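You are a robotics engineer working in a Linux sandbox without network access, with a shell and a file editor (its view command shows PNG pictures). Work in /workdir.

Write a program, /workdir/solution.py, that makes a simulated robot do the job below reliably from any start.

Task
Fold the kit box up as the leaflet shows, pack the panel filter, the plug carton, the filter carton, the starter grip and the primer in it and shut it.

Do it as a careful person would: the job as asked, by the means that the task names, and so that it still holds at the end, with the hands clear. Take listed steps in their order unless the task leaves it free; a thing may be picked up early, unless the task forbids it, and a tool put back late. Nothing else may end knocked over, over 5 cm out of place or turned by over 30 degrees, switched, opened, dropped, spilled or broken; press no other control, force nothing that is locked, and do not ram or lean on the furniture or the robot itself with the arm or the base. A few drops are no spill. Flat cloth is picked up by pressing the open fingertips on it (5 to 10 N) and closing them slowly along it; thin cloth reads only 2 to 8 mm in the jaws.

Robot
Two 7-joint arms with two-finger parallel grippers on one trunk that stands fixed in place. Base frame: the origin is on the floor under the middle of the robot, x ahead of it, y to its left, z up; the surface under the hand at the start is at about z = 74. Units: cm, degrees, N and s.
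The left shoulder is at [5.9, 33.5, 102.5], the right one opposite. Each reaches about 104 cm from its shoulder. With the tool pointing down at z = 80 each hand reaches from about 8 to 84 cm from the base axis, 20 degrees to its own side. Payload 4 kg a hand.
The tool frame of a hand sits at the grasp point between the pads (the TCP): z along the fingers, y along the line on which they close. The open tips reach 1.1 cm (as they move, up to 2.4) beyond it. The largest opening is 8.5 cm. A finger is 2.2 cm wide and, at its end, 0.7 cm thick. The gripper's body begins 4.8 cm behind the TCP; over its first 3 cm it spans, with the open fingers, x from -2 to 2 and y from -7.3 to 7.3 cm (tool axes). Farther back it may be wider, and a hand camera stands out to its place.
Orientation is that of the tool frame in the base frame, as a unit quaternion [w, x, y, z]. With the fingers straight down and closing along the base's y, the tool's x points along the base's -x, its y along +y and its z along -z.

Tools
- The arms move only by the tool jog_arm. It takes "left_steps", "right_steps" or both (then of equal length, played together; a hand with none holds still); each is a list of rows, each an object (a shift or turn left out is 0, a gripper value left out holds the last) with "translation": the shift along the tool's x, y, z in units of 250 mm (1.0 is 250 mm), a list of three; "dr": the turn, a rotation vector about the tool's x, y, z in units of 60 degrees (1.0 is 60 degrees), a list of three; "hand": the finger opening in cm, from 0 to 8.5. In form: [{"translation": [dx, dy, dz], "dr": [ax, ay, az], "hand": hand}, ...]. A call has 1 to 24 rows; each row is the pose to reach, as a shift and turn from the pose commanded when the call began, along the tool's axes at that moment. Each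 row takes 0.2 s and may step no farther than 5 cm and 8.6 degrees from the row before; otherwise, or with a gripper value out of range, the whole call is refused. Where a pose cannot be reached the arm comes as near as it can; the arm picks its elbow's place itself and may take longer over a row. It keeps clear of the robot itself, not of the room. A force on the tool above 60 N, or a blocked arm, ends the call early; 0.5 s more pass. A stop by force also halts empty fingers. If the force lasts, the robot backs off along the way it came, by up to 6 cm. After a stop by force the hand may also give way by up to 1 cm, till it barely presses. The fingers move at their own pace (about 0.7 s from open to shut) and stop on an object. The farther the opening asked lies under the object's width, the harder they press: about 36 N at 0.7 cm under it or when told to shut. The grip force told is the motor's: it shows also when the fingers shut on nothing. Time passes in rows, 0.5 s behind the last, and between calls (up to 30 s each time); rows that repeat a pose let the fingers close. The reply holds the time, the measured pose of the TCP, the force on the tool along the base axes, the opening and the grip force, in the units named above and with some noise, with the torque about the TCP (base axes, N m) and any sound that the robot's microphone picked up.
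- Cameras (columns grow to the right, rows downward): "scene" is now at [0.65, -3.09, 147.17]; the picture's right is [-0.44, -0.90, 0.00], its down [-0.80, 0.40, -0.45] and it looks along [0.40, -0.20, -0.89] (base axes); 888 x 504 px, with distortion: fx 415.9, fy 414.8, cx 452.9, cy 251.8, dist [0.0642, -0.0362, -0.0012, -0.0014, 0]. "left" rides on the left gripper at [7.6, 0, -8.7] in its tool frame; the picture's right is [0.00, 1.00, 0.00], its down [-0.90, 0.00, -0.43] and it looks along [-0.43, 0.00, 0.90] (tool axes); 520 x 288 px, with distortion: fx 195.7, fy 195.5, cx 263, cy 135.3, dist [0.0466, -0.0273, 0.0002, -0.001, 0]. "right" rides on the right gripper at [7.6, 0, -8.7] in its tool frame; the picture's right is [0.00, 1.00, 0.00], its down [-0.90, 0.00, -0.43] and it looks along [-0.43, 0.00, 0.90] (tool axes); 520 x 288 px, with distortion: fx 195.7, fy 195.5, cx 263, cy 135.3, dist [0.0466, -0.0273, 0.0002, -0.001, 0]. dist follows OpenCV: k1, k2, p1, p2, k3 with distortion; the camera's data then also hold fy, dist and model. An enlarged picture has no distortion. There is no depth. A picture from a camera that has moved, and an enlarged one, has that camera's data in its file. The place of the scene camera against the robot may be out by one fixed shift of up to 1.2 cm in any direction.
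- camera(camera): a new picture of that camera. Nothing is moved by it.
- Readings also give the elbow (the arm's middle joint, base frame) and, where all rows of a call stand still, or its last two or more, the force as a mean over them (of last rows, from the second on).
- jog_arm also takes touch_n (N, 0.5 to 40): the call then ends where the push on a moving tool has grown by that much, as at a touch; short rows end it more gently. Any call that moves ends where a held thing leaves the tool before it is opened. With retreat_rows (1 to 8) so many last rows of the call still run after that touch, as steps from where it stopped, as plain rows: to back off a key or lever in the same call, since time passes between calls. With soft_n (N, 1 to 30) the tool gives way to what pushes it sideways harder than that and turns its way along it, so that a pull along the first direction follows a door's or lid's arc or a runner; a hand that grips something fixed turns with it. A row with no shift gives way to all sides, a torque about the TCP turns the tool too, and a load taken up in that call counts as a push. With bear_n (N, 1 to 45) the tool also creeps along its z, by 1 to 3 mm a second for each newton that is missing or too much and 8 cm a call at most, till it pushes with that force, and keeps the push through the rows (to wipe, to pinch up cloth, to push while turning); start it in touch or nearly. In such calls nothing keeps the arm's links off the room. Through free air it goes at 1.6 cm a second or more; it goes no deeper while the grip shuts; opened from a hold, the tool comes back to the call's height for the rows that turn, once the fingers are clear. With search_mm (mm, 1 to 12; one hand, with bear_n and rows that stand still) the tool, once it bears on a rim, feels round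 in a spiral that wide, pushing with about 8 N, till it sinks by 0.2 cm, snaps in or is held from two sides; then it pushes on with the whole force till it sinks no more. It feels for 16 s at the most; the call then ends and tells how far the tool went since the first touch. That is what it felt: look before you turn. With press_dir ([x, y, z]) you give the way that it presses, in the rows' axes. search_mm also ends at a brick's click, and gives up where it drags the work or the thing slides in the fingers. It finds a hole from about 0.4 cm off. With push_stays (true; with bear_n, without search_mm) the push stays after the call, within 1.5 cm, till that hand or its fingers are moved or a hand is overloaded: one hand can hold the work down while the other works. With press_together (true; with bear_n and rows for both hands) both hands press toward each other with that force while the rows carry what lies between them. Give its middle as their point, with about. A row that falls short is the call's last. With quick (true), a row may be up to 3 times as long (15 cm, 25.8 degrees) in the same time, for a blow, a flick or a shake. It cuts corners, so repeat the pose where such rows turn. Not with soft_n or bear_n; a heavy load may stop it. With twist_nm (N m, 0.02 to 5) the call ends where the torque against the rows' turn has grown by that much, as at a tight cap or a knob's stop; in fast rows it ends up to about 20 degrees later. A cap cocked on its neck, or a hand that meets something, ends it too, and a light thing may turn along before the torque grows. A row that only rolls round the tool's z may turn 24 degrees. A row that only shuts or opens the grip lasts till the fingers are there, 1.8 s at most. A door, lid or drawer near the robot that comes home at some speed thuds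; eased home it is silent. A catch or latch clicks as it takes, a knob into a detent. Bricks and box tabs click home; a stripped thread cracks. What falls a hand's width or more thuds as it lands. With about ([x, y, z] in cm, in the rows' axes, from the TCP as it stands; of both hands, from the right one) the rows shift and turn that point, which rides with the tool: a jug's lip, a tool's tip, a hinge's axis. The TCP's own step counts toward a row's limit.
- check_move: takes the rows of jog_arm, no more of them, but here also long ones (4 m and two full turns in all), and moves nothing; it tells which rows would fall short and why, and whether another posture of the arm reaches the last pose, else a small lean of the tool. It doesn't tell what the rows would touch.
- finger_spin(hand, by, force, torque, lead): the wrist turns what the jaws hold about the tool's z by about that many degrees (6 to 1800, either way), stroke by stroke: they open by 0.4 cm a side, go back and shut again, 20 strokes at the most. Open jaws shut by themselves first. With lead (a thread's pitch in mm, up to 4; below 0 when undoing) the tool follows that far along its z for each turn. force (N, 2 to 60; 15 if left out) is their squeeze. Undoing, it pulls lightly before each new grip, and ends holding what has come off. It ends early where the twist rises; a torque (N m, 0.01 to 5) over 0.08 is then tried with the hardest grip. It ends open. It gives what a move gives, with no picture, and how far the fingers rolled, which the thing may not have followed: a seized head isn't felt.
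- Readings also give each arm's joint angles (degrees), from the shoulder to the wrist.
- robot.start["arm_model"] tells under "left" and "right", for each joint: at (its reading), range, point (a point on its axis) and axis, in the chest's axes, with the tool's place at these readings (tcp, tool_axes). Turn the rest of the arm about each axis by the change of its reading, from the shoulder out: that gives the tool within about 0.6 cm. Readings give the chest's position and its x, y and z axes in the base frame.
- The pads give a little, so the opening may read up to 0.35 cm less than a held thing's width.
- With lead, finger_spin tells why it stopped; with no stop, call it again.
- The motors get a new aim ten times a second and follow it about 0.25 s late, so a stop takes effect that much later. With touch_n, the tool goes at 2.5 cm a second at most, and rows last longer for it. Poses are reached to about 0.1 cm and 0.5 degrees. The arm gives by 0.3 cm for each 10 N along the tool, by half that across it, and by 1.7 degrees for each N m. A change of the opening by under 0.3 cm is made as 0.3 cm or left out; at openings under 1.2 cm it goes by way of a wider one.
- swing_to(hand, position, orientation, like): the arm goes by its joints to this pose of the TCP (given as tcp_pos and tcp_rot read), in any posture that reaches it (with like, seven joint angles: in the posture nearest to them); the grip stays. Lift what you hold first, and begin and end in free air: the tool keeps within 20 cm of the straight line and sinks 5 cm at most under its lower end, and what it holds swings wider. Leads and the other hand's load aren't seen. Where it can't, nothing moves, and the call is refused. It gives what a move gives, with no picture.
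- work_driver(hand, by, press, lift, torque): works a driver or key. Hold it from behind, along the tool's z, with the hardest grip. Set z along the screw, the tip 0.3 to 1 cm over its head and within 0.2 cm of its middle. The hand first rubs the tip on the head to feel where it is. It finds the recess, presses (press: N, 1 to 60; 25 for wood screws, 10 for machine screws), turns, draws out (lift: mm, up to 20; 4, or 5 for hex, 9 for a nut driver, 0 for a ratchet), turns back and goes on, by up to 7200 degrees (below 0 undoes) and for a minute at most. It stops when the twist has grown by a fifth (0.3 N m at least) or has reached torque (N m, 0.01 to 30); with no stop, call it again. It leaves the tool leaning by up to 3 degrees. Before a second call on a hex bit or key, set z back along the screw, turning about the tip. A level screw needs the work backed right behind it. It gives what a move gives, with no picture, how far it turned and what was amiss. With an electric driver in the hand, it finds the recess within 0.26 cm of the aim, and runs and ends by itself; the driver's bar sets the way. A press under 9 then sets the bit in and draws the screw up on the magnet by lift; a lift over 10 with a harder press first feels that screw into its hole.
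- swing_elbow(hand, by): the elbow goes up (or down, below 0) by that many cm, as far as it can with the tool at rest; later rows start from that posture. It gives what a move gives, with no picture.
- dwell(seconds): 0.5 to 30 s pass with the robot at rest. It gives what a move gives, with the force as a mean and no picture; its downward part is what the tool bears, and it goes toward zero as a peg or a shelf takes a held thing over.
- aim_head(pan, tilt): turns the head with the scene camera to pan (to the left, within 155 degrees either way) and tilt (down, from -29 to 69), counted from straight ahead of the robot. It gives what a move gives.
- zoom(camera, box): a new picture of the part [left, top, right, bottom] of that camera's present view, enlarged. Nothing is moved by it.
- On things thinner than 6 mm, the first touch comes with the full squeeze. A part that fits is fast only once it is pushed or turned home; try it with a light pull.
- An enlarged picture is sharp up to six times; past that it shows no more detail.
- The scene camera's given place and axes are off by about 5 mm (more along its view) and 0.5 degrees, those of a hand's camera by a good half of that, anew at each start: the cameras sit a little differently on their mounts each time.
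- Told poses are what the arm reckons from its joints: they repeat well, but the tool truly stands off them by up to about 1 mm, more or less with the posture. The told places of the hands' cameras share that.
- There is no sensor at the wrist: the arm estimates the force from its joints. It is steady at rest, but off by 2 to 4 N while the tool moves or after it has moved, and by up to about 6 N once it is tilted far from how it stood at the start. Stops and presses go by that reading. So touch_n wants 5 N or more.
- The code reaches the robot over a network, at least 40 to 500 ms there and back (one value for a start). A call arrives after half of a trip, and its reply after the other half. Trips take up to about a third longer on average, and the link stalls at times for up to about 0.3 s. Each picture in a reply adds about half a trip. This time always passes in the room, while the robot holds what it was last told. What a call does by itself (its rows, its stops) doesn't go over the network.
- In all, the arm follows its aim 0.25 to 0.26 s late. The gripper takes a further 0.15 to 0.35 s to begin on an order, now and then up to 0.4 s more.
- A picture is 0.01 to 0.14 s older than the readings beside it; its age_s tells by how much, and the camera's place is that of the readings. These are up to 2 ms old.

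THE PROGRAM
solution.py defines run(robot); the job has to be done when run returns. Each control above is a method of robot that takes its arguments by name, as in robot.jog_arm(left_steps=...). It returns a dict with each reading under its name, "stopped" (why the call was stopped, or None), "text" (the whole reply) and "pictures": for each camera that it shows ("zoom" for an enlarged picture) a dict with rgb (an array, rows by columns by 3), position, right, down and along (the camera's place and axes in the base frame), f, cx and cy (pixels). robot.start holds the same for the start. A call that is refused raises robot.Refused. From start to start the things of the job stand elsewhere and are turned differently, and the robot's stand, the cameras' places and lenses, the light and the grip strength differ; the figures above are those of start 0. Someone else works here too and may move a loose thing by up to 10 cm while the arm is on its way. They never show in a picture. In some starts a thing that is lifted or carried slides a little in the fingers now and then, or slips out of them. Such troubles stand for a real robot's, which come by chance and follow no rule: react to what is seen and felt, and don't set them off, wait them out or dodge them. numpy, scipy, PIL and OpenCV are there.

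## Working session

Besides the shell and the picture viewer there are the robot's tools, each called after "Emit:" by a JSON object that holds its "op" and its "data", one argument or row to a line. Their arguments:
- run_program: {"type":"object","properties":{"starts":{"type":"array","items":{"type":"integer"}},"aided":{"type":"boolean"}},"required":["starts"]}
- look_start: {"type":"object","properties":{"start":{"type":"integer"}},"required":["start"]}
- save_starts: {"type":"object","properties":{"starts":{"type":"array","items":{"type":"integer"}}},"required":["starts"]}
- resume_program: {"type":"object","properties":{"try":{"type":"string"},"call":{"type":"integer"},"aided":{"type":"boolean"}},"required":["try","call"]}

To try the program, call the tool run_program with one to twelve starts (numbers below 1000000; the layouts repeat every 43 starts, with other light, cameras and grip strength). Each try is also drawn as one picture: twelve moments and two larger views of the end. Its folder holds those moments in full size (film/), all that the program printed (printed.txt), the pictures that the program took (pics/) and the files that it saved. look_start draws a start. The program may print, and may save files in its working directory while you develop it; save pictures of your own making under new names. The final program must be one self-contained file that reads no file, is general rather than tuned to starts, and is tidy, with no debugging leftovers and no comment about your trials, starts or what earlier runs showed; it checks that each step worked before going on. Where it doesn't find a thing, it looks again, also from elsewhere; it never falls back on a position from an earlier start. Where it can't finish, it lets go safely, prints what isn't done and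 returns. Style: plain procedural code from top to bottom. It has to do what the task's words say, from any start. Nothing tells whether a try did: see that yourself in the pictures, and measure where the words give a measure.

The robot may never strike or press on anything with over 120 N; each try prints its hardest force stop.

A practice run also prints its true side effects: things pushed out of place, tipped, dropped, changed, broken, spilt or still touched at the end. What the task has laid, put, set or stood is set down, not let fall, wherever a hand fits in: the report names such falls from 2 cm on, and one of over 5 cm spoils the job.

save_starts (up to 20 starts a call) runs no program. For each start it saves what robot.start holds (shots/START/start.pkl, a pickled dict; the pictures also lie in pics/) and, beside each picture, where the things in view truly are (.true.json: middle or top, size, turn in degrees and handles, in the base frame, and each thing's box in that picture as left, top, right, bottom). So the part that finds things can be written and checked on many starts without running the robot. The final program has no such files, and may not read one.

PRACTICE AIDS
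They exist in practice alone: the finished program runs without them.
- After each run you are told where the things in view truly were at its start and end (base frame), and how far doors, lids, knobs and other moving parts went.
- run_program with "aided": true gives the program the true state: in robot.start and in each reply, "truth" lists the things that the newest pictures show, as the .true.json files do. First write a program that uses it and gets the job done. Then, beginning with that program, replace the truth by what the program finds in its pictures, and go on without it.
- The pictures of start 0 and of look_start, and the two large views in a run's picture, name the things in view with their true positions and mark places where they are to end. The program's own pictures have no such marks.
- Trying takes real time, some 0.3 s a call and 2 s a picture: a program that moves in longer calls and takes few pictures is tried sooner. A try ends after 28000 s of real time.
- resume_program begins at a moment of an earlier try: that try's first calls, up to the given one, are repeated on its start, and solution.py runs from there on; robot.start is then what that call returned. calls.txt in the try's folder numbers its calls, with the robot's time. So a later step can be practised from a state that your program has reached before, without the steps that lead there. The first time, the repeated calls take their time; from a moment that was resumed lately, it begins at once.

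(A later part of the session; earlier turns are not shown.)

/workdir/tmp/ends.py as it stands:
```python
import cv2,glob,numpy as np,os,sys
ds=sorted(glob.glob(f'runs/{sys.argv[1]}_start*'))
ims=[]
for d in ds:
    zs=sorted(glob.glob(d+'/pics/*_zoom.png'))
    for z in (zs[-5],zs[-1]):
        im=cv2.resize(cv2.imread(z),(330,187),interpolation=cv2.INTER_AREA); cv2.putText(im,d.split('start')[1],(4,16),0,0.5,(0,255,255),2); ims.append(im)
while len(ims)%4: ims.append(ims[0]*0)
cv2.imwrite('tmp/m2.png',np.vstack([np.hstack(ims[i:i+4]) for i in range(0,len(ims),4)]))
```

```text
truly, at the start (base frame, cm): kit box middle [50.0, -1.4, 74.1], turned -92.0 degrees; panel filter middle [47.2, 23.3, 75.0], turned -122.0 degrees; kit box inside top [50.2, -1.4, 74.3], turned -92.0 degrees; plug carton middle [41.9, 36.6, 75.1], turned 174.0 degrees; filter carton middle [43.9, -32.1, 75.1], turned 58.0 degrees; starter grip middle [57.5, -23.9, 74.9], turned -74.0 degrees; primer middle [60.6, 18.7, 75.1], turned -97.0 degrees; kit box left side middle [50.4, 10.7, 74.1], turned to 0.0 degrees (shut 90.0, open 0.0); kit box right side middle [49.6, -13.5, 74.1], turned to 0.0 degrees (shut 90.0, open 0.0); kit box left front ear middle [40.7, 11.0, 74.1], turned to -0.0 degrees (shut 90.0, open 0.0); kit box left back ear middle [60.0, 10.4, 74.1], turned to 0.0 degrees (shut 90.0, open 0.0); kit box right back ear middle [59.2, -13.8, 74.1], turned to 0.0 degrees (shut 90.0, open 0.0); kit box right front ear middle [39.9, -13.2, 74.1], turned to -0.0 degrees (shut 90.0, open 0.0); kit box right lid wing middle [68.7, -13.0, 74.1], turned to 0.0 degrees (shut 90.0, open 0.0); kit box left lid wing middle [69.4, 9.1, 74.1], turned to 0.0 degrees (shut 90.0, open 0.0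); kit box back wall middle [59.6, -1.7, 74.1], turned to -0.0 degrees (shut 90.0, open 0.0)
truly, at the end (base frame, cm): kit box middle [46.2, -4.0, 74.1], turned -97.0 degrees; kit box inside top [46.3, -4.0, 74.3], turned -97.0 degrees; kit box right side middle [45.0, -13.6, 76.6], turned to 89.5 degrees (shut 90.0, open 0.0); kit box left side middle [47.4, 5.6, 76.6], turned to 89.5 degrees (shut 90.0, open 0.0); kit box right lid wing middle [45.5, -13.2, 77.0], turned to 90.7 degrees (shut 90.0, open 0.0); kit box left lid wing middle [47.8, 5.1, 77.0], turned to 89.8 degrees (shut 90.0, open 0.0); kit box left front ear middle [40.2, 3.5, 76.6], turned to 89.6 degrees (shut 90.0, open 0.0); kit box right front ear middle [38.6, -9.9, 76.6], turned to 89.6 degrees (shut 90.0, open 0.0); kit box right back ear middle [52.1, -11.7, 76.6], turned to 89.8 degrees (shut 90.0, open 0.0); kit box left back ear middle [53.8, 2.0, 76.6], turned to 89.8 degrees (shut 90.0, open 0.0); kit box wall top middle [39.4, -3.2, 79.1], turned to 74.3 degrees (shut 90.0, open 0.0); kit box inner wall middle [39.8, -3.2, 76.8], turned to 104.6 degrees (shut 90.0, open 0.0); kit box lid middle [46.9, -4.1, 78.9], turned to 94.1 degrees (shut 90.0, open 0.0); kit box lid flap middle [40.2, -3.3, 76.6], turned to 85.7 degrees (shut 90.0, open 0.0); kit box front wall middle [39.1, -3.1, 76.6], turned to 89.7 degrees (shut 90.0, open 0.0); kit box back wall middle [53.4, -4.9, 76.6], turned to 87.5 degrees (shut 90.0, open 0.0)
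truly, parts that move: kit box left side turns from 90 (shut) to 0 (open) degrees: 0 at the start, 0 to 149.3 on the way, 89.5 at the end; kit box right side turns from 90 (shut) to 0 (open) degrees: 0 at the start, 0 to 148.3 on the way, 89.5 at the end; kit box left front ear turns from 90 (shut) to 0 (open) degrees: -0 at the start, -35.3 to 158.1 on the way, 89.6 at the end; kit box left back ear turns from 90 (shut) to 0 (open) degrees: 0 at the start, -35.3 to 153.8 on the way, 89.8 at the end; kit box right back ear turns from 90 (shut) to 0 (open) degrees: 0 at the start, -31.6 to 155.6 on the way, 89.8 at the end; kit box right front ear turns from 90 (shut) to 0 (open) degrees: -0 at the start, -31.6 to 157.7 on the way, 89.6 at the end; kit box right lid wing turns from 90 (shut) to 0 (open) degrees: 0 at the start, 0 to 171 on the way, 90.7 at the end; kit box left lid wing turns from 90 (shut) to 0 (open) degrees: 0 at the start, 0 to 170.4 on the way, 89.8 at the end
The kit box is folded, packed and shut.

start 40460: the program ran to its end; ended at 806 s after 410 calls; force stops 0; side effects: none; picture: runs/102_start40460/film.png
truly, at the start (base frame, cm): kit box middle [42.3, -1.2, 74.1], turned -95.0 degrees; panel filter middle [52.2, 26.6, 75.0], turned -52.0 degrees; kit box inside top [42.5, -1.2, 74.3], turned -95.0 degrees; plug carton middle [74.6, 20.0, 75.1], turned -10.0 degrees; filter carton middle [63.7, -25.9, 75.1], turned -174.0 degrees; starter grip middle [44.0, -23.7, 74.9], turned -28.0 degrees; primer middle [50.4, 18.7, 75.1], turned 143.0 degrees; kit box left side middle [43.3, 10.9, 74.1], turned to 0.0 degrees (shut 90.0, open 0.0); kit box left back ear middle [52.8, 10.1, 74.1], turned to 0.0 degrees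 (shut 90.0, open 0.0); kit box right back ear middle [50.9, -14.0, 74.1], turned to 0.0 degrees (shut 90.0, open 0.0); kit box right side middle [41.4, -13.3, 74.1], turned to 0.0 degrees (shut 90.0, open 0.0); kit box right lid wing middle [60.4, -13.7, 74.1], turned to 0.0 degrees (shut 90.0, open 0.0); kit box left front ear middle [33.6, 11.7, 74.1], turned to -0.0 degrees (shut 90.0, open 0.0); kit box left lid wing middle [62.2, 8.3, 74.1], turned to 0.0 degrees (shut 90.0, open 0.0); kit box back wall middle [51.9, -1.9, 74.1], turned to -0.0 degrees (shut 90.0, open 0.0); kit box lid middle [61.0, -2.7, 74.1], turned to -0.0 degrees (shut 90.0, open 0.0)
truly, at the end (base frame, cm): kit box middle [43.3, -3.8, 74.1], turned -102.0 degrees; kit box inside top [43.5, -3.8, 74.3], turned -102.0 degrees; kit box right side middle [41.3, -13.2, 76.6], turned to 89.5 degrees (shut 90.0, open 0.0); kit box right lid wing middle [41.8, -12.9, 77.0], turned to 89.0 degrees (shut 90.0, open 0.0); kit box left side middle [45.3, 5.7, 76.6], turned to 89.5 degrees (shut 90.0, open 0.0); kit box left lid wing middle [45.7, 5.2, 77.0], turned to 89.1 degrees (shut 90.0, open 0.0); kit box left front ear middle [38.0, 4.3, 76.6], turned to 89.6 degrees (shut 90.0, open 0.0); kit box right front ear middle [35.2, -8.9, 76.6], turned to 89.6 degrees (shut 90.0, open 0.0); kit box right back ear middle [48.5, -12.0, 76.6], turned to 89.7 degrees (shut 90.0, open 0.0); kit box left back ear middle [51.4, 1.6, 76.6], turned to 89.7 degrees (shut 90.0, open 0.0); kit box wall top middle [36.6, -2.3, 79.1], turned to 76.5 degrees (shut 90.0, open 0.0); kit box lid middle [44.0, -3.9, 78.9], turned to 93.9 degrees (shut 90.0, open 0.0); kit box inner wall middle [37.0, -2.4, 76.8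], turned to 102.4 degrees (shut 90.0, open 0.0); kit box lid flap middle [37.4, -2.5, 76.7], turned to 85.8 degrees (shut 90.0, open 0.0); kit box front wall middle [36.3, -2.3, 76.6], turned to 89.6 degrees (shut 90.0, open 0.0); kit box back wall middle [50.4, -5.3, 76.6], turned to 87.5 degrees (shut 90.0, open 0.0)
truly, parts that move: kit box left side turns from 90 (shut) to 0 (open) degrees: 0 at the start, 0 to 149.1 on the way, 89.5 at the end; kit box left back ear turns from 90 (shut) to 0 (open) degrees: 0 at the start, -34.5 to 155.6 on the way, 89.7 at the end; kit box right back ear turns from 90 (shut) to 0 (open) degrees: 0 at the start, -32.6 to 156.7 on the way, 89.7 at the end; kit box right side turns from 90 (shut) to 0 (open) degrees: 0 at the start, 0 to 148.6 on the way, 89.5 at the end; kit box right lid wing turns from 90 (shut) to 0 (open) degrees: 0 at the start, 0 to 170.1 on the way, 89 at the end; kit box left front ear turns from 90 (shut) to 0 (open) degrees: -0 at the start, -34.6 to 158.4 on the way, 89.6 at the end; kit box left lid wing turns from 90 (shut) to 0 (open) degrees: 0 at the start, 0 to 170.9 on the way, 89.1 at the end; kit box back wall turns from 90 (shut) to 0 (open) degrees: -0 at the start, -0 to 90.5 on the way, 87.5 at the end
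The kit box is folded, packed and shut.

start 41321: the program ran to its end; ended at 880 s after 409 calls; force stops 0; side effects: none; picture: runs/102_start41321/film.png
truly, at the start (base frame, cm): kit box middle [49.4, 0.1, 74.1], turned -127.0 degrees; panel filter middle [51.9, 25.0, 75.0], turned 31.0 degrees; kit box inside top [49.6, 0.0, 74.3], turned -127.0 degrees; plug carton middle [32.4, 18.9, 75.1], turned -67.0 degrees; filter carton middle [44.3, -31.6, 75.1], turned -64.0 degrees; starter grip middle [55.5, -35.0, 74.9], turned 107.0 degrees; primer middle [62.6, 16.3, 75.1], turned 129.0 degrees; kit box right lid wing middle [58.0, -20.2, 74.1], turned to 0.0 degrees (shut 90.0, open 0.0); kit box left front ear middle [48.9, 15.6, 74.1], turned to -0.0 degrees (shut 90.0, open 0.0); kit box right back ear middle [49.8, -15.3, 74.1], turned to 0.0 degrees (shut 90.0, open 0.0); kit box left side middle [56.7, 9.8, 74.1], turned to 0.0 degrees (shut 90.0, open 0.0); kit box right side middle [42.2, -9.6, 74.1], turned to 0.0 degrees (shut 90.0, open 0.0); kit box wall top middle [39.5, 7.5, 74.1], turned to -0.0 degrees (shut 90.0, open 0.0); kit box lid middle [64.4, -11.2, 74.1], turned to -0.0 degrees (shut 90.0, open 0.0); kit box front wall middle [41.7, 5.9, 74.1], turned to -0.0 degrees (shut 90.0, open 0.0); kit box inner wall middle [37.3, 9.2, 74.1], turned to -0.0 degrees (shut 90.0, open 0.0)
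truly, at the end (base frame, cm): kit box middle [43.6, -3.8, 74.1], turned -103.0 degrees; kit box inside top [43.8, -3.9, 74.3], turned -103.0 degrees; kit box right side middle [41.5, -13.3, 76.6], turned to 89.6 degrees (shut 90.0, open 0.0); kit box right lid wing middle [42.1, -12.9, 77.0], turned to 89.9 degrees (shut 90.0, open 0.0); kit box left side middle [45.7, 5.6, 76.6], turned to 89.6 degrees (shut 90.0, open 0.0); kit box left lid wing middle [46.1, 5.1, 77.0], turned to 89.7 degrees (shut 90.0, open 0.0); kit box right front ear middle [35.5, -8.9, 76.6], turned to 89.6 degrees (shut 90.0, open 0.0); kit box right back ear middle [48.8, -12.1, 76.6], turned to 89.8 degrees (shut 90.0, open 0.0); kit box left back ear middle [51.8, 1.4, 76.6], turned to 89.8 degrees (shut 90.0, open 0.0); kit box wall top middle [36.9, -2.3, 79.1], turned to 76.0 degrees (shut 90.0, open 0.0); kit box inner wall middle [37.3, -2.4, 76.8], turned to 103.0 degrees (shut 90.0, open 0.0); kit box lid middle [44.3, -4.0, 78.8], turned to 94.4 degrees (shut 90.0, open 0.0); kit box front wall middle [36.6, -2.3, 76.6], turned to 89.6 degrees (shut 90.0, open 0.0); kit box lid flap middle [37.7, -2.5, 76.6], turned to 85.4 degrees (shut 90.0, open 0.0); kit box back wall middle [50.7, -5.4, 76.6], turned to 87.5 degrees (shut 90.0, open 0.0)
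truly, parts that move: kit box right lid wing turns from 90 (shut) to 0 (open) degrees: 0 at the start, 0 to 171.7 on the way, 89.9 at the end; kit box left front ear turns from 90 (shut) to 0 (open) degrees: -0 at the start, -28.9 to 157.5 on the way, 89.6 at the end; kit box right back ear turns from 90 (shut) to 0 (open) degrees: 0 at the start, -35.2 to 157.1 on the way, 89.8 at the end; kit box left side turns from 90 (shut) to 0 (open) degrees: 0 at the start, 0 to 147.5 on the way, 89.6 at the end; kit box right side turns from 90 (shut) to 0 (open) degrees: 0 at the start, 0 to 149.3 on the way, 89.6 at the end; kit box wall top turns from 90 (shut) to 0 (open) degrees: -0 at the start, -0 to 80.9 on the way, 76 at the end; kit box lid turns from 90 (shut) to 0 (open) degrees: -0 at the start, -0 to 94.4 on the way, 94.4 at the end; kit box front wall turns from 90 (shut) to 0 (open) degrees: -0 at the start, -0.1 to 90.7 on the way, 89.6 at the end
The kit box is folded, packed and shut.

start 42182: the program ran to its end; ended at 846 s after 438 calls; force stops 0; side effects: none; picture: runs/102_start42182/film.png
truly, at the start (base frame, cm): kit box middle [45.9, 0.7, 74.1], turned -118.0 degrees; panel filter middle [55.8, 18.7, 75.0], turned -2.0 degrees; kit box inside top [46.1, 0.6, 74.3], turned -118.0 degrees; plug carton middle [30.7, 21.0, 75.1], turned 179.0 degrees; filter carton middle [47.6, -28.9, 75.1], turned 9.0 degrees; starter grip middle [27.9, -33.9, 74.9], turned 103.0 degrees; primer middle [51.2, 26.3, 75.1], turned -18.0 degrees; kit box left front ear middle [43.1, 16.0, 74.1], turned to -0.0 degrees (shut 90.0, open 0.0); kit box left side middle [51.7, 11.3, 74.1], turned to 0.0 degrees (shut 90.0, open 0.0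); kit box right back ear middle [48.6, -14.5, 74.1], turned to 0.0 degrees (shut 90.0, open 0.0); kit box right side middle [40.2, -10.0, 74.1], turned to 0.0 degrees (shut 90.0, open 0.0); kit box left back ear middle [60.1, 6.8, 74.1], turned to 0.0 degrees (shut 90.0, open 0.0); kit box right lid wing middle [57.5, -18.1, 74.1], turned to 0.0 degrees (shut 90.0, open 0.0); kit box right front ear middle [31.6, -5.4, 74.1], turned to -0.0 degrees (shut 90.0, open 0.0); kit box back wall middle [54.4, -3.9, 74.1], turned to -0.0 degrees (shut 90.0, open 0.0); kit box lid middle [62.4, -8.2, 74.1], turned to 0.0 degrees (shut 90.0, open 0.0)
truly, at the end (base frame, cm): kit box middle [44.1, -4.1, 74.1], turned -101.0 degrees; kit box inside top [44.3, -4.1, 74.3], turned -101.0 degrees; kit box right side middle [42.2, -13.6, 76.6], turned to 89.5 degrees (shut 90.0, open 0.0); kit box right lid wing middle [42.8, -13.2, 77.0], turned to 89.5 degrees (shut 90.0, open 0.0); kit box left side middle [46.0, 5.4, 76.6], turned to 89.5 degrees (shut 90.0, open 0.0); kit box left lid wing middle [46.3, 4.8, 77.0], turned to 89.3 degrees (shut 90.0, open 0.0); kit box left front ear middle [38.7, 3.8, 76.6], turned to 89.6 degrees (shut 90.0, open 0.0); kit box right front ear middle [36.1, -9.4, 76.6], turned to 89.6 degrees (shut 90.0, open 0.0); kit box right back ear middle [49.5, -12.2, 76.6], turned to 89.8 degrees (shut 90.0, open 0.0); kit box left back ear middle [52.1, 1.4, 76.6], turned to 89.8 degrees (shut 90.0, open 0.0); kit box wall top middle [37.4, -2.8, 79.1], turned to 74.4 degrees (shut 90.0, open 0.0); kit box lid middle [44.8, -4.2, 78.8], turned to 94.2 degrees (shut 90.0, open 0.0); kit box inner wall middle [37.7, -2.9, 76.8], turned to 104.4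 degrees (shut 90.0, open 0.0); kit box front wall middle [37.1, -2.7, 76.6], turned to 89.7 degrees (shut 90.0, open 0.0); kit box lid flap middle [38.2, -2.9, 76.6], turned to 85.6 degrees (shut 90.0, open 0.0); kit box back wall middle [51.2, -5.5, 76.6], turned to 87.5 degrees (shut 90.0, open 0.0)
truly, parts that move: kit box left front ear turns from 90 (shut) to 0 (open) degrees: -0 at the start, -31.4 to 157.7 on the way, 89.6 at the end; kit box left side turns from 90 (shut) to 0 (open) degrees: 0 at the start, 0 to 148.2 on the way, 89.5 at the end; kit box right back ear turns from 90 (shut) to 0 (open) degrees: 0 at the start, -35.2 to 156.2 on the way, 89.8 at the end; kit box right side turns from 90 (shut) to 0 (open) degrees: 0 at the start, 0 to 149.2 on the way, 89.5 at the end; kit box left back ear turns from 90 (shut) to 0 (open) degrees: 0 at the start, -31.3 to 156.8 on the way, 89.8 at the end; kit box right lid wing turns from 90 (shut) to 0 (open) degrees: 0 at the start, 0 to 171.1 on the way, 89.5 at the end; kit box right front ear turns from 90 (shut) to 0 (open) degrees: -0 at the start, -35.2 to 156.3 on the way, 89.6 at the end; kit box back wall turns from 90 (shut) to 0 (open) degrees: -0 at the start, -0 to 90.5 on the way, 87.5 at the end
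Trouble on the way to pack the starter grip: the starter grip is not in the hand.
The kit box is folded, packed and shut.

start 43038: the program ran to its end; ended at 999 s after 474 calls; force stops 0; side effects: none; picture: runs/102_start43038/film.png
truly, at the start (base frame, cm): kit box middle [56.3, 4.2, 74.1], turned -112.0 degrees; panel filter middle [62.4, 26.2, 75.0], turned -148.0 degrees; kit box inside top [56.4, 4.2, 74.3], turned -112.0 degrees; plug carton middle [44.8, 31.6, 75.1], turned 69.0 degrees; filter carton middle [57.4, -27.5, 75.1], turned 147.0 degrees; starter grip middle [53.5, -17.7, 74.9], turned -42.0 degrees; primer middle [78.9, 28.9, 75.1], turned 7.0 degrees; kit box left front ear middle [51.8, 19.1, 74.1], turned to -0.0 degrees (shut 90.0, open 0.0); kit box right side middle [51.7, -7.0, 74.1], turned to 0.0 degrees (shut 90.0, open 0.0); kit box right front ear middle [42.7, -3.3, 74.1], turned to -0.0 degrees (shut 90.0, open 0.0); kit box left side middle [60.8, 15.4, 74.1], turned to 0.0 degrees (shut 90.0, open 0.0); kit box right back ear middle [60.6, -10.6, 74.1], turned to 0.0 degrees (shut 90.0, open 0.0); kit box inner wall middle [42.2, 9.9, 74.1], turned to -0.0 degrees (shut 90.0, open 0.0); kit box wall top middle [44.8, 8.9, 74.1], turned to -0.0 degrees (shut 90.0, open 0.0); kit box front wall middle [47.3, 7.9, 74.1], turned to -0.0 degrees (shut 90.0, open 0.0); kit box left back ear middle [69.7, 11.8, 74.1], turned to 0.0 degrees (shut 90.0, open 0.0)
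truly, at the end (base frame, cm): kit box middle [51.2, 10.2, 74.1], turned -79.0 degrees; panel filter middle [48.9, 14.8, 75.3], turned -168.0 degrees; kit box inside top [51.4, 10.2, 74.3], turned -79.0 degrees; plug carton middle [55.6, 7.3, 75.4], turned 101.0 degrees; filter carton middle [51.0, 4.2, 75.4], turned -169.0 degrees; starter grip middle [50.0, 9.0, 75.2], turned 11.0 degrees; primer middle [54.1, 15.9, 75.4], turned 32.0 degrees; kit box left side middle [49.3, 19.6, 76.6], turned to 89.5 degrees (shut 90.0, open 0.0); kit box left lid wing middle [49.8, 19.3, 77.0], turned to 90.4 degrees (shut 90.0, open 0.0); kit box right side middle [53.2, 0.7, 76.6], turned to 89.5 degrees (shut 90.0, open 0.0); kit box right lid wing middle [53.5, 1.2, 77.0], turned to 89.0 degrees (shut 90.0, open 0.0); kit box left front ear middle [43.2, 15.4, 76.6], turned to 89.6 degrees (shut 90.0, open 0.0); kit box left back ear middle [56.5, 18.3, 76.6], turned to 89.8 degrees (shut 90.0, open 0.0); kit box right back ear middle [59.3, 4.7, 76.6], turned to 89.8 degrees (shut 90.0, open 0.0); kit box wall top middle [44.5, 8.8, 79.1], turned to 74.1 degrees (shut 90.0, open 0.0); kit box lid middle [51.9, 10.3, 78.9], turned to 94.1 degrees (shut 90.0, open 0.0)
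truly, parts that move: kit box left front ear turns from 90 (shut) to 0 (open) degrees: -0 at the start, -29.4 to 157.5 on the way, 89.6 at the end; kit box right side turns from 90 (shut) to 0 (open) degrees: 0 at the start, 0 to 148.1 on the way, 89.5 at the end; kit box right front ear turns from 90 (shut) to 0 (open) degrees: -0 at the start, -30.8 to 157.7 on the way, 89.6 at the end; kit box left side turns from 90 (shut) to 0 (open) degrees: 0 at the start, 0 to 147.7 on the way, 89.5 at the end; kit box right back ear turns from 90 (shut) to 0 (open) degrees: 0 at the start, -30.8 to 157.3 on the way, 89.8 at the end; kit box inner wall turns from 90 (shut) to 0 (open) degrees: -0 at the start, -0 to 141.6 on the way, 104.7 at the end; kit box wall top turns from 90 (shut) to 0 (open) degrees: -0 at the start, -0 to 79.9 on the way, 74.1 at the end; kit box front wall turns from 90 (shut) to 0 (open) degrees: -0 at the start, -0 to 91.1 on the way, 89.7 at the end
Trouble on the way to pack the primer: the primer slipped out of the hand.
The kit box is folded, packed and shut.

start 43890: the program ran to its end; ended at 860 s after 420 calls; force stops 0; side effects: none; picture: runs/102_start43890/film.png
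truly, at the start (base frame, cm): kit box middle [47.0, 2.4, 74.1], turned -125.0 degrees; panel filter middle [52.0, 27.4, 75.0], turned 113.0 degrees; kit box inside top [47.2, 2.3, 74.3], turned -125.0 degrees; plug carton middle [40.7, 29.1, 75.1], turned 120.0 degrees; filter carton middle [37.4, -17.9, 75.1], turned -64.0 degrees; starter grip middle [34.1, -25.8, 74.9], turned -22.0 degrees; primer middle [51.7, 40.3, 75.1], turned 13.0 degrees; kit box left front ear middle [45.9, 17.9, 74.1], turned to -0.0 degrees (shut 90.0, open 0.0); kit box left side middle [53.9, 12.3, 74.1], turned to 0.0 degrees (shut 90.0, open 0.0); kit box right back ear middle [48.0, -13.0, 74.1], turned to 0.0 degrees (shut 90.0, open 0.0); kit box right side middle [40.1, -7.6, 74.1], turned to 0.0 degrees (shut 90.0, open 0.0); kit box right lid wing middle [56.4, -17.5, 74.1], turned to 0.0 degrees (shut 90.0, open 0.0); kit box back wall middle [54.9, -3.1, 74.1], turned to -0.0 degrees (shut 90.0, open 0.0); kit box right front ear middle [32.1, -2.0, 74.1], turned to -0.0 degrees (shut 90.0, open 0.0); kit box left back ear middle [61.8, 6.9, 74.1], turned to 0.0 degrees (shut 90.0, open 0.0); kit box lid middle [62.4, -8.3, 74.1], turned to 0.0 degrees (shut 90.0, open 0.0)
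truly, at the end (base frame, cm): kit box middle [44.3, -2.1, 74.1], turned -102.0 degrees; kit box inside top [44.4, -2.1, 74.3], turned -102.0 degrees; kit box right side middle [42.3, -11.6, 76.6], turned to 89.5 degrees (shut 90.0, open 0.0); kit box right lid wing middle [42.8, -11.2, 77.0], turned to 89.8 degrees (shut 90.0, open 0.0); kit box left side middle [46.2, 7.4, 76.6], turned to 89.5 degrees (shut 90.0, open 0.0); kit box left lid wing middle [46.6, 6.8, 77.0], turned to 89.4 degrees (shut 90.0, open 0.0); kit box right front ear middle [36.2, -7.3, 76.6], turned to 89.6 degrees (shut 90.0, open 0.0); kit box right back ear middle [49.5, -10.3, 76.6], turned to 89.8 degrees (shut 90.0, open 0.0); kit box left back ear middle [52.3, 3.3, 76.6], turned to 89.7 degrees (shut 90.0, open 0.0); kit box wall top middle [37.5, -0.7, 79.1], turned to 75.4 degrees (shut 90.0, open 0.0); kit box lid middle [44.9, -2.2, 78.9], turned to 93.9 degrees (shut 90.0, open 0.0); kit box inner wall middle [37.9, -0.8, 76.8], turned to 103.5 degrees (shut 90.0, open 0.0); kit box lid flap middle [38.4, -0.9, 76.7], turned to 85.8 degrees (shut 90.0, open 0.0); kit box front wall middle [37.2, -0.6, 76.6], turned to 89.6 degrees (shut 90.0, open 0.0); kit box back wall middle [51.4, -3.6, 76.6], turned to 87.5 degrees (shut 90.0, open 0.0)
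truly, parts that move: kit box left front ear turns from 90 (shut) to 0 (open) degrees: -0 at the start, -30.7 to 158.4 on the way, 89.6 at the end; kit box left side turns from 90 (shut) to 0 (open) degrees: 0 at the start, 0 to 148 on the way, 89.5 at the end; kit box right back ear turns from 90 (shut) to 0 (open) degrees: 0 at the start, -34.1 to 155.2 on the way, 89.8 at the end; kit box right side turns from 90 (shut) to 0 (open) degrees: 0 at the start, 0 to 149 on the way, 89.5 at the end; kit box right lid wing turns from 90 (shut) to 0 (open) degrees: 0 at the start, 0 to 171.5 on the way, 89.8 at the end; kit box back wall turns from 90 (shut) to 0 (open) degrees: -0 at the start, -0 to 90.5 on the way, 87.5 at the end; kit box right front ear turns from 90 (shut) to 0 (open) degrees: -0 at the start, -34.2 to 156.5 on the way, 89.6 at the end; kit box left back ear turns from 90 (shut) to 0 (open) degrees: 0 at the start, -30.7 to 157.3 on the way, 89.7 at the end
The kit box is folded, packed and shut.
```

```bash
cd /workdir && python3 tmp/ends.py 102 && grep -n "inner wall is not rolled" -B48 -A22 solution.py
```

```text
1541-            if attempt == 3:
1542-                raise RuntimeError('the %s ears do not stay in' % hand)
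1543-            for end in undone:
1544-                sweep_ear(hand, end)
1545-            park(hand)
1546-        park(OTHER[hand])
1547-
1548-
1549-def lift_front_wall(hand):
1550-    """Pinch the standing inner wall and raise the front wall by it, so that a finger will get under it."""
1551-    def at(angle, width):
1552-        fold = np.array([-7.17 - 4.92 * cos(angle) - 0.64 * cos(angle + 3),
1553-                         0.15 + 4.92 * sin(angle) + 0.64 * sin(angle + 3)])
1554-        y, z = fold + 2.2 * np.array([sin(angle / 2), cos(angle / 2)])
1555-        return tip([0, y, z], lean(0, -angle / 2, (SIDE[hand], 0, 0))), width
1556-
1557-    start = at(0, 0)[0]
1558-    travel(hand, raised(start, 6), 4.5)
1559-    move(hand, [start])
1560-    grip(hand, 0)
1561-    if opening(hand) < 0.15:
1562-        raise RuntimeError('the inner wall is not between the fingers')
1563-    move(hand, [at(angle, 0) for angle in range(5, 56, 10)], step=0.6, hold=1)
1564-    move(hand, [at(angle, 0) for angle in range(45, 24, -10)], step=0.8)
1565-    grip(hand, 4.5, hold=0)
1566-    move(hand, [known['aims'][hand] @ frame([0, 0, -6])])
1567-    known['folds']['front wall'] = 25
1568-    park(hand)
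1569-    if fold_angle([locate_box()], 'front wall', 0, 80) < 14:
1570-        raise RuntimeError('the front wall does not stay off the table')
1571-
1572-
1573-def roll_front_wall(hand):
1574-    """Stand the front wall up with one finger, roll the inner wall over the ears with the other, and pinch the two."""
1575-    def at(y, z, tilt, width=8.5):
1576-        axes = lean(0, tilt, (SIDE[hand], 0, 0))
1577-        return tip(np.array([0, y, z]) + axes[:, 1] * np.sign(axes[1, 1]) * max(width, 1.1) / 2, axes, width), width
1578-
1579-    travel(hand, at(-14, 7, 30)[0], 8.5, hold=2)
1580-    move(hand, [at(-13.5, 1, 30)], hold=1)
1581-    move(hand, [at(-11.6, 1, 30), at(-10.9, 2, 32), at(-10.1, 2.9, 34), at(-9.1, 3.8, 36), at(-7.1, 4.5, 38)],
1582-         step=0.5, hold=1)
1583-    move(hand, [at(-7.1, 4.5, 38, width) for width in np.linspace(8.5, 3.5, 13)], hold=3)
1584-    move(hand, [at(-7.4, 3.9, 30, 3.5), at(-7.4, 3, 18, 3.5)], step=0.4, turn=4, hold=1)
1585-    move(hand, [at(-7.4, 2.6, 4, 3.5)], step=0.4, turn=4, hold=1)
1586-    move(hand, [at(-7.35, 2.3, 0, width) for width in (3.1, 2.7, 2.3, 1.9)], step=0.4, hold=3)
1587-    move(hand, [at(-7.35, 1.9, 0, 1.5), at(-7.35, 1.4, 0, 0.2)], step=0.3, hold=12)
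1588-    if not 0.6 < opening(hand) < 2.3:
1589:        raise RuntimeError('the inner wall is not rolled in')
1590-
1591-
1592-def press_tabs_home(hand):
1593-    """Press on the inner edge of the wall that the other hand pinches, harder by steps, until both tabs have clicked.
1594-
1595-    A finger that slides off the edge is set farther out the next time. One that presses in vain is set
1596-    farther in, and the pinch is eased if it is hard enough to hold the inner wall back.
1597-    """
1598-    s = SIDE[hand]
1599-    axes = lean(-32 * s, -10, (s, 0, 0))
1600-    move(hand, [tip(point, axes) for point in ([2.5 * s, 3, 3], [3 * s, 2, 9], [6 * s, -6.5, 8.5])], hold=2)
1601-    known['holding'].discard(hand)
1602-    known['aims'][hand] = measured(hand)
1603-    y = fingertip(OTHER[hand])[1] + 0.28
1604-    for _ in range(3):
1605-        move(hand, [tip([6 * s, y, 6.8], axes)], hold=2)
1606-        idle = force(hand)
1607-        for z in (5.6, 4.9, 4.4, 4, 3.7, 3.4, 3.2, 3):
1608-            move(hand, [tip([6 * s, y, z], axes)], step=0.3, hold=3)
1609-            slid_off = fingertip(hand)[2] < 5.4
1610-            if known['clicks'] >= 2 or slid_off or np.linalg.norm(force(hand) - idle) > 45:
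1611-                break
```

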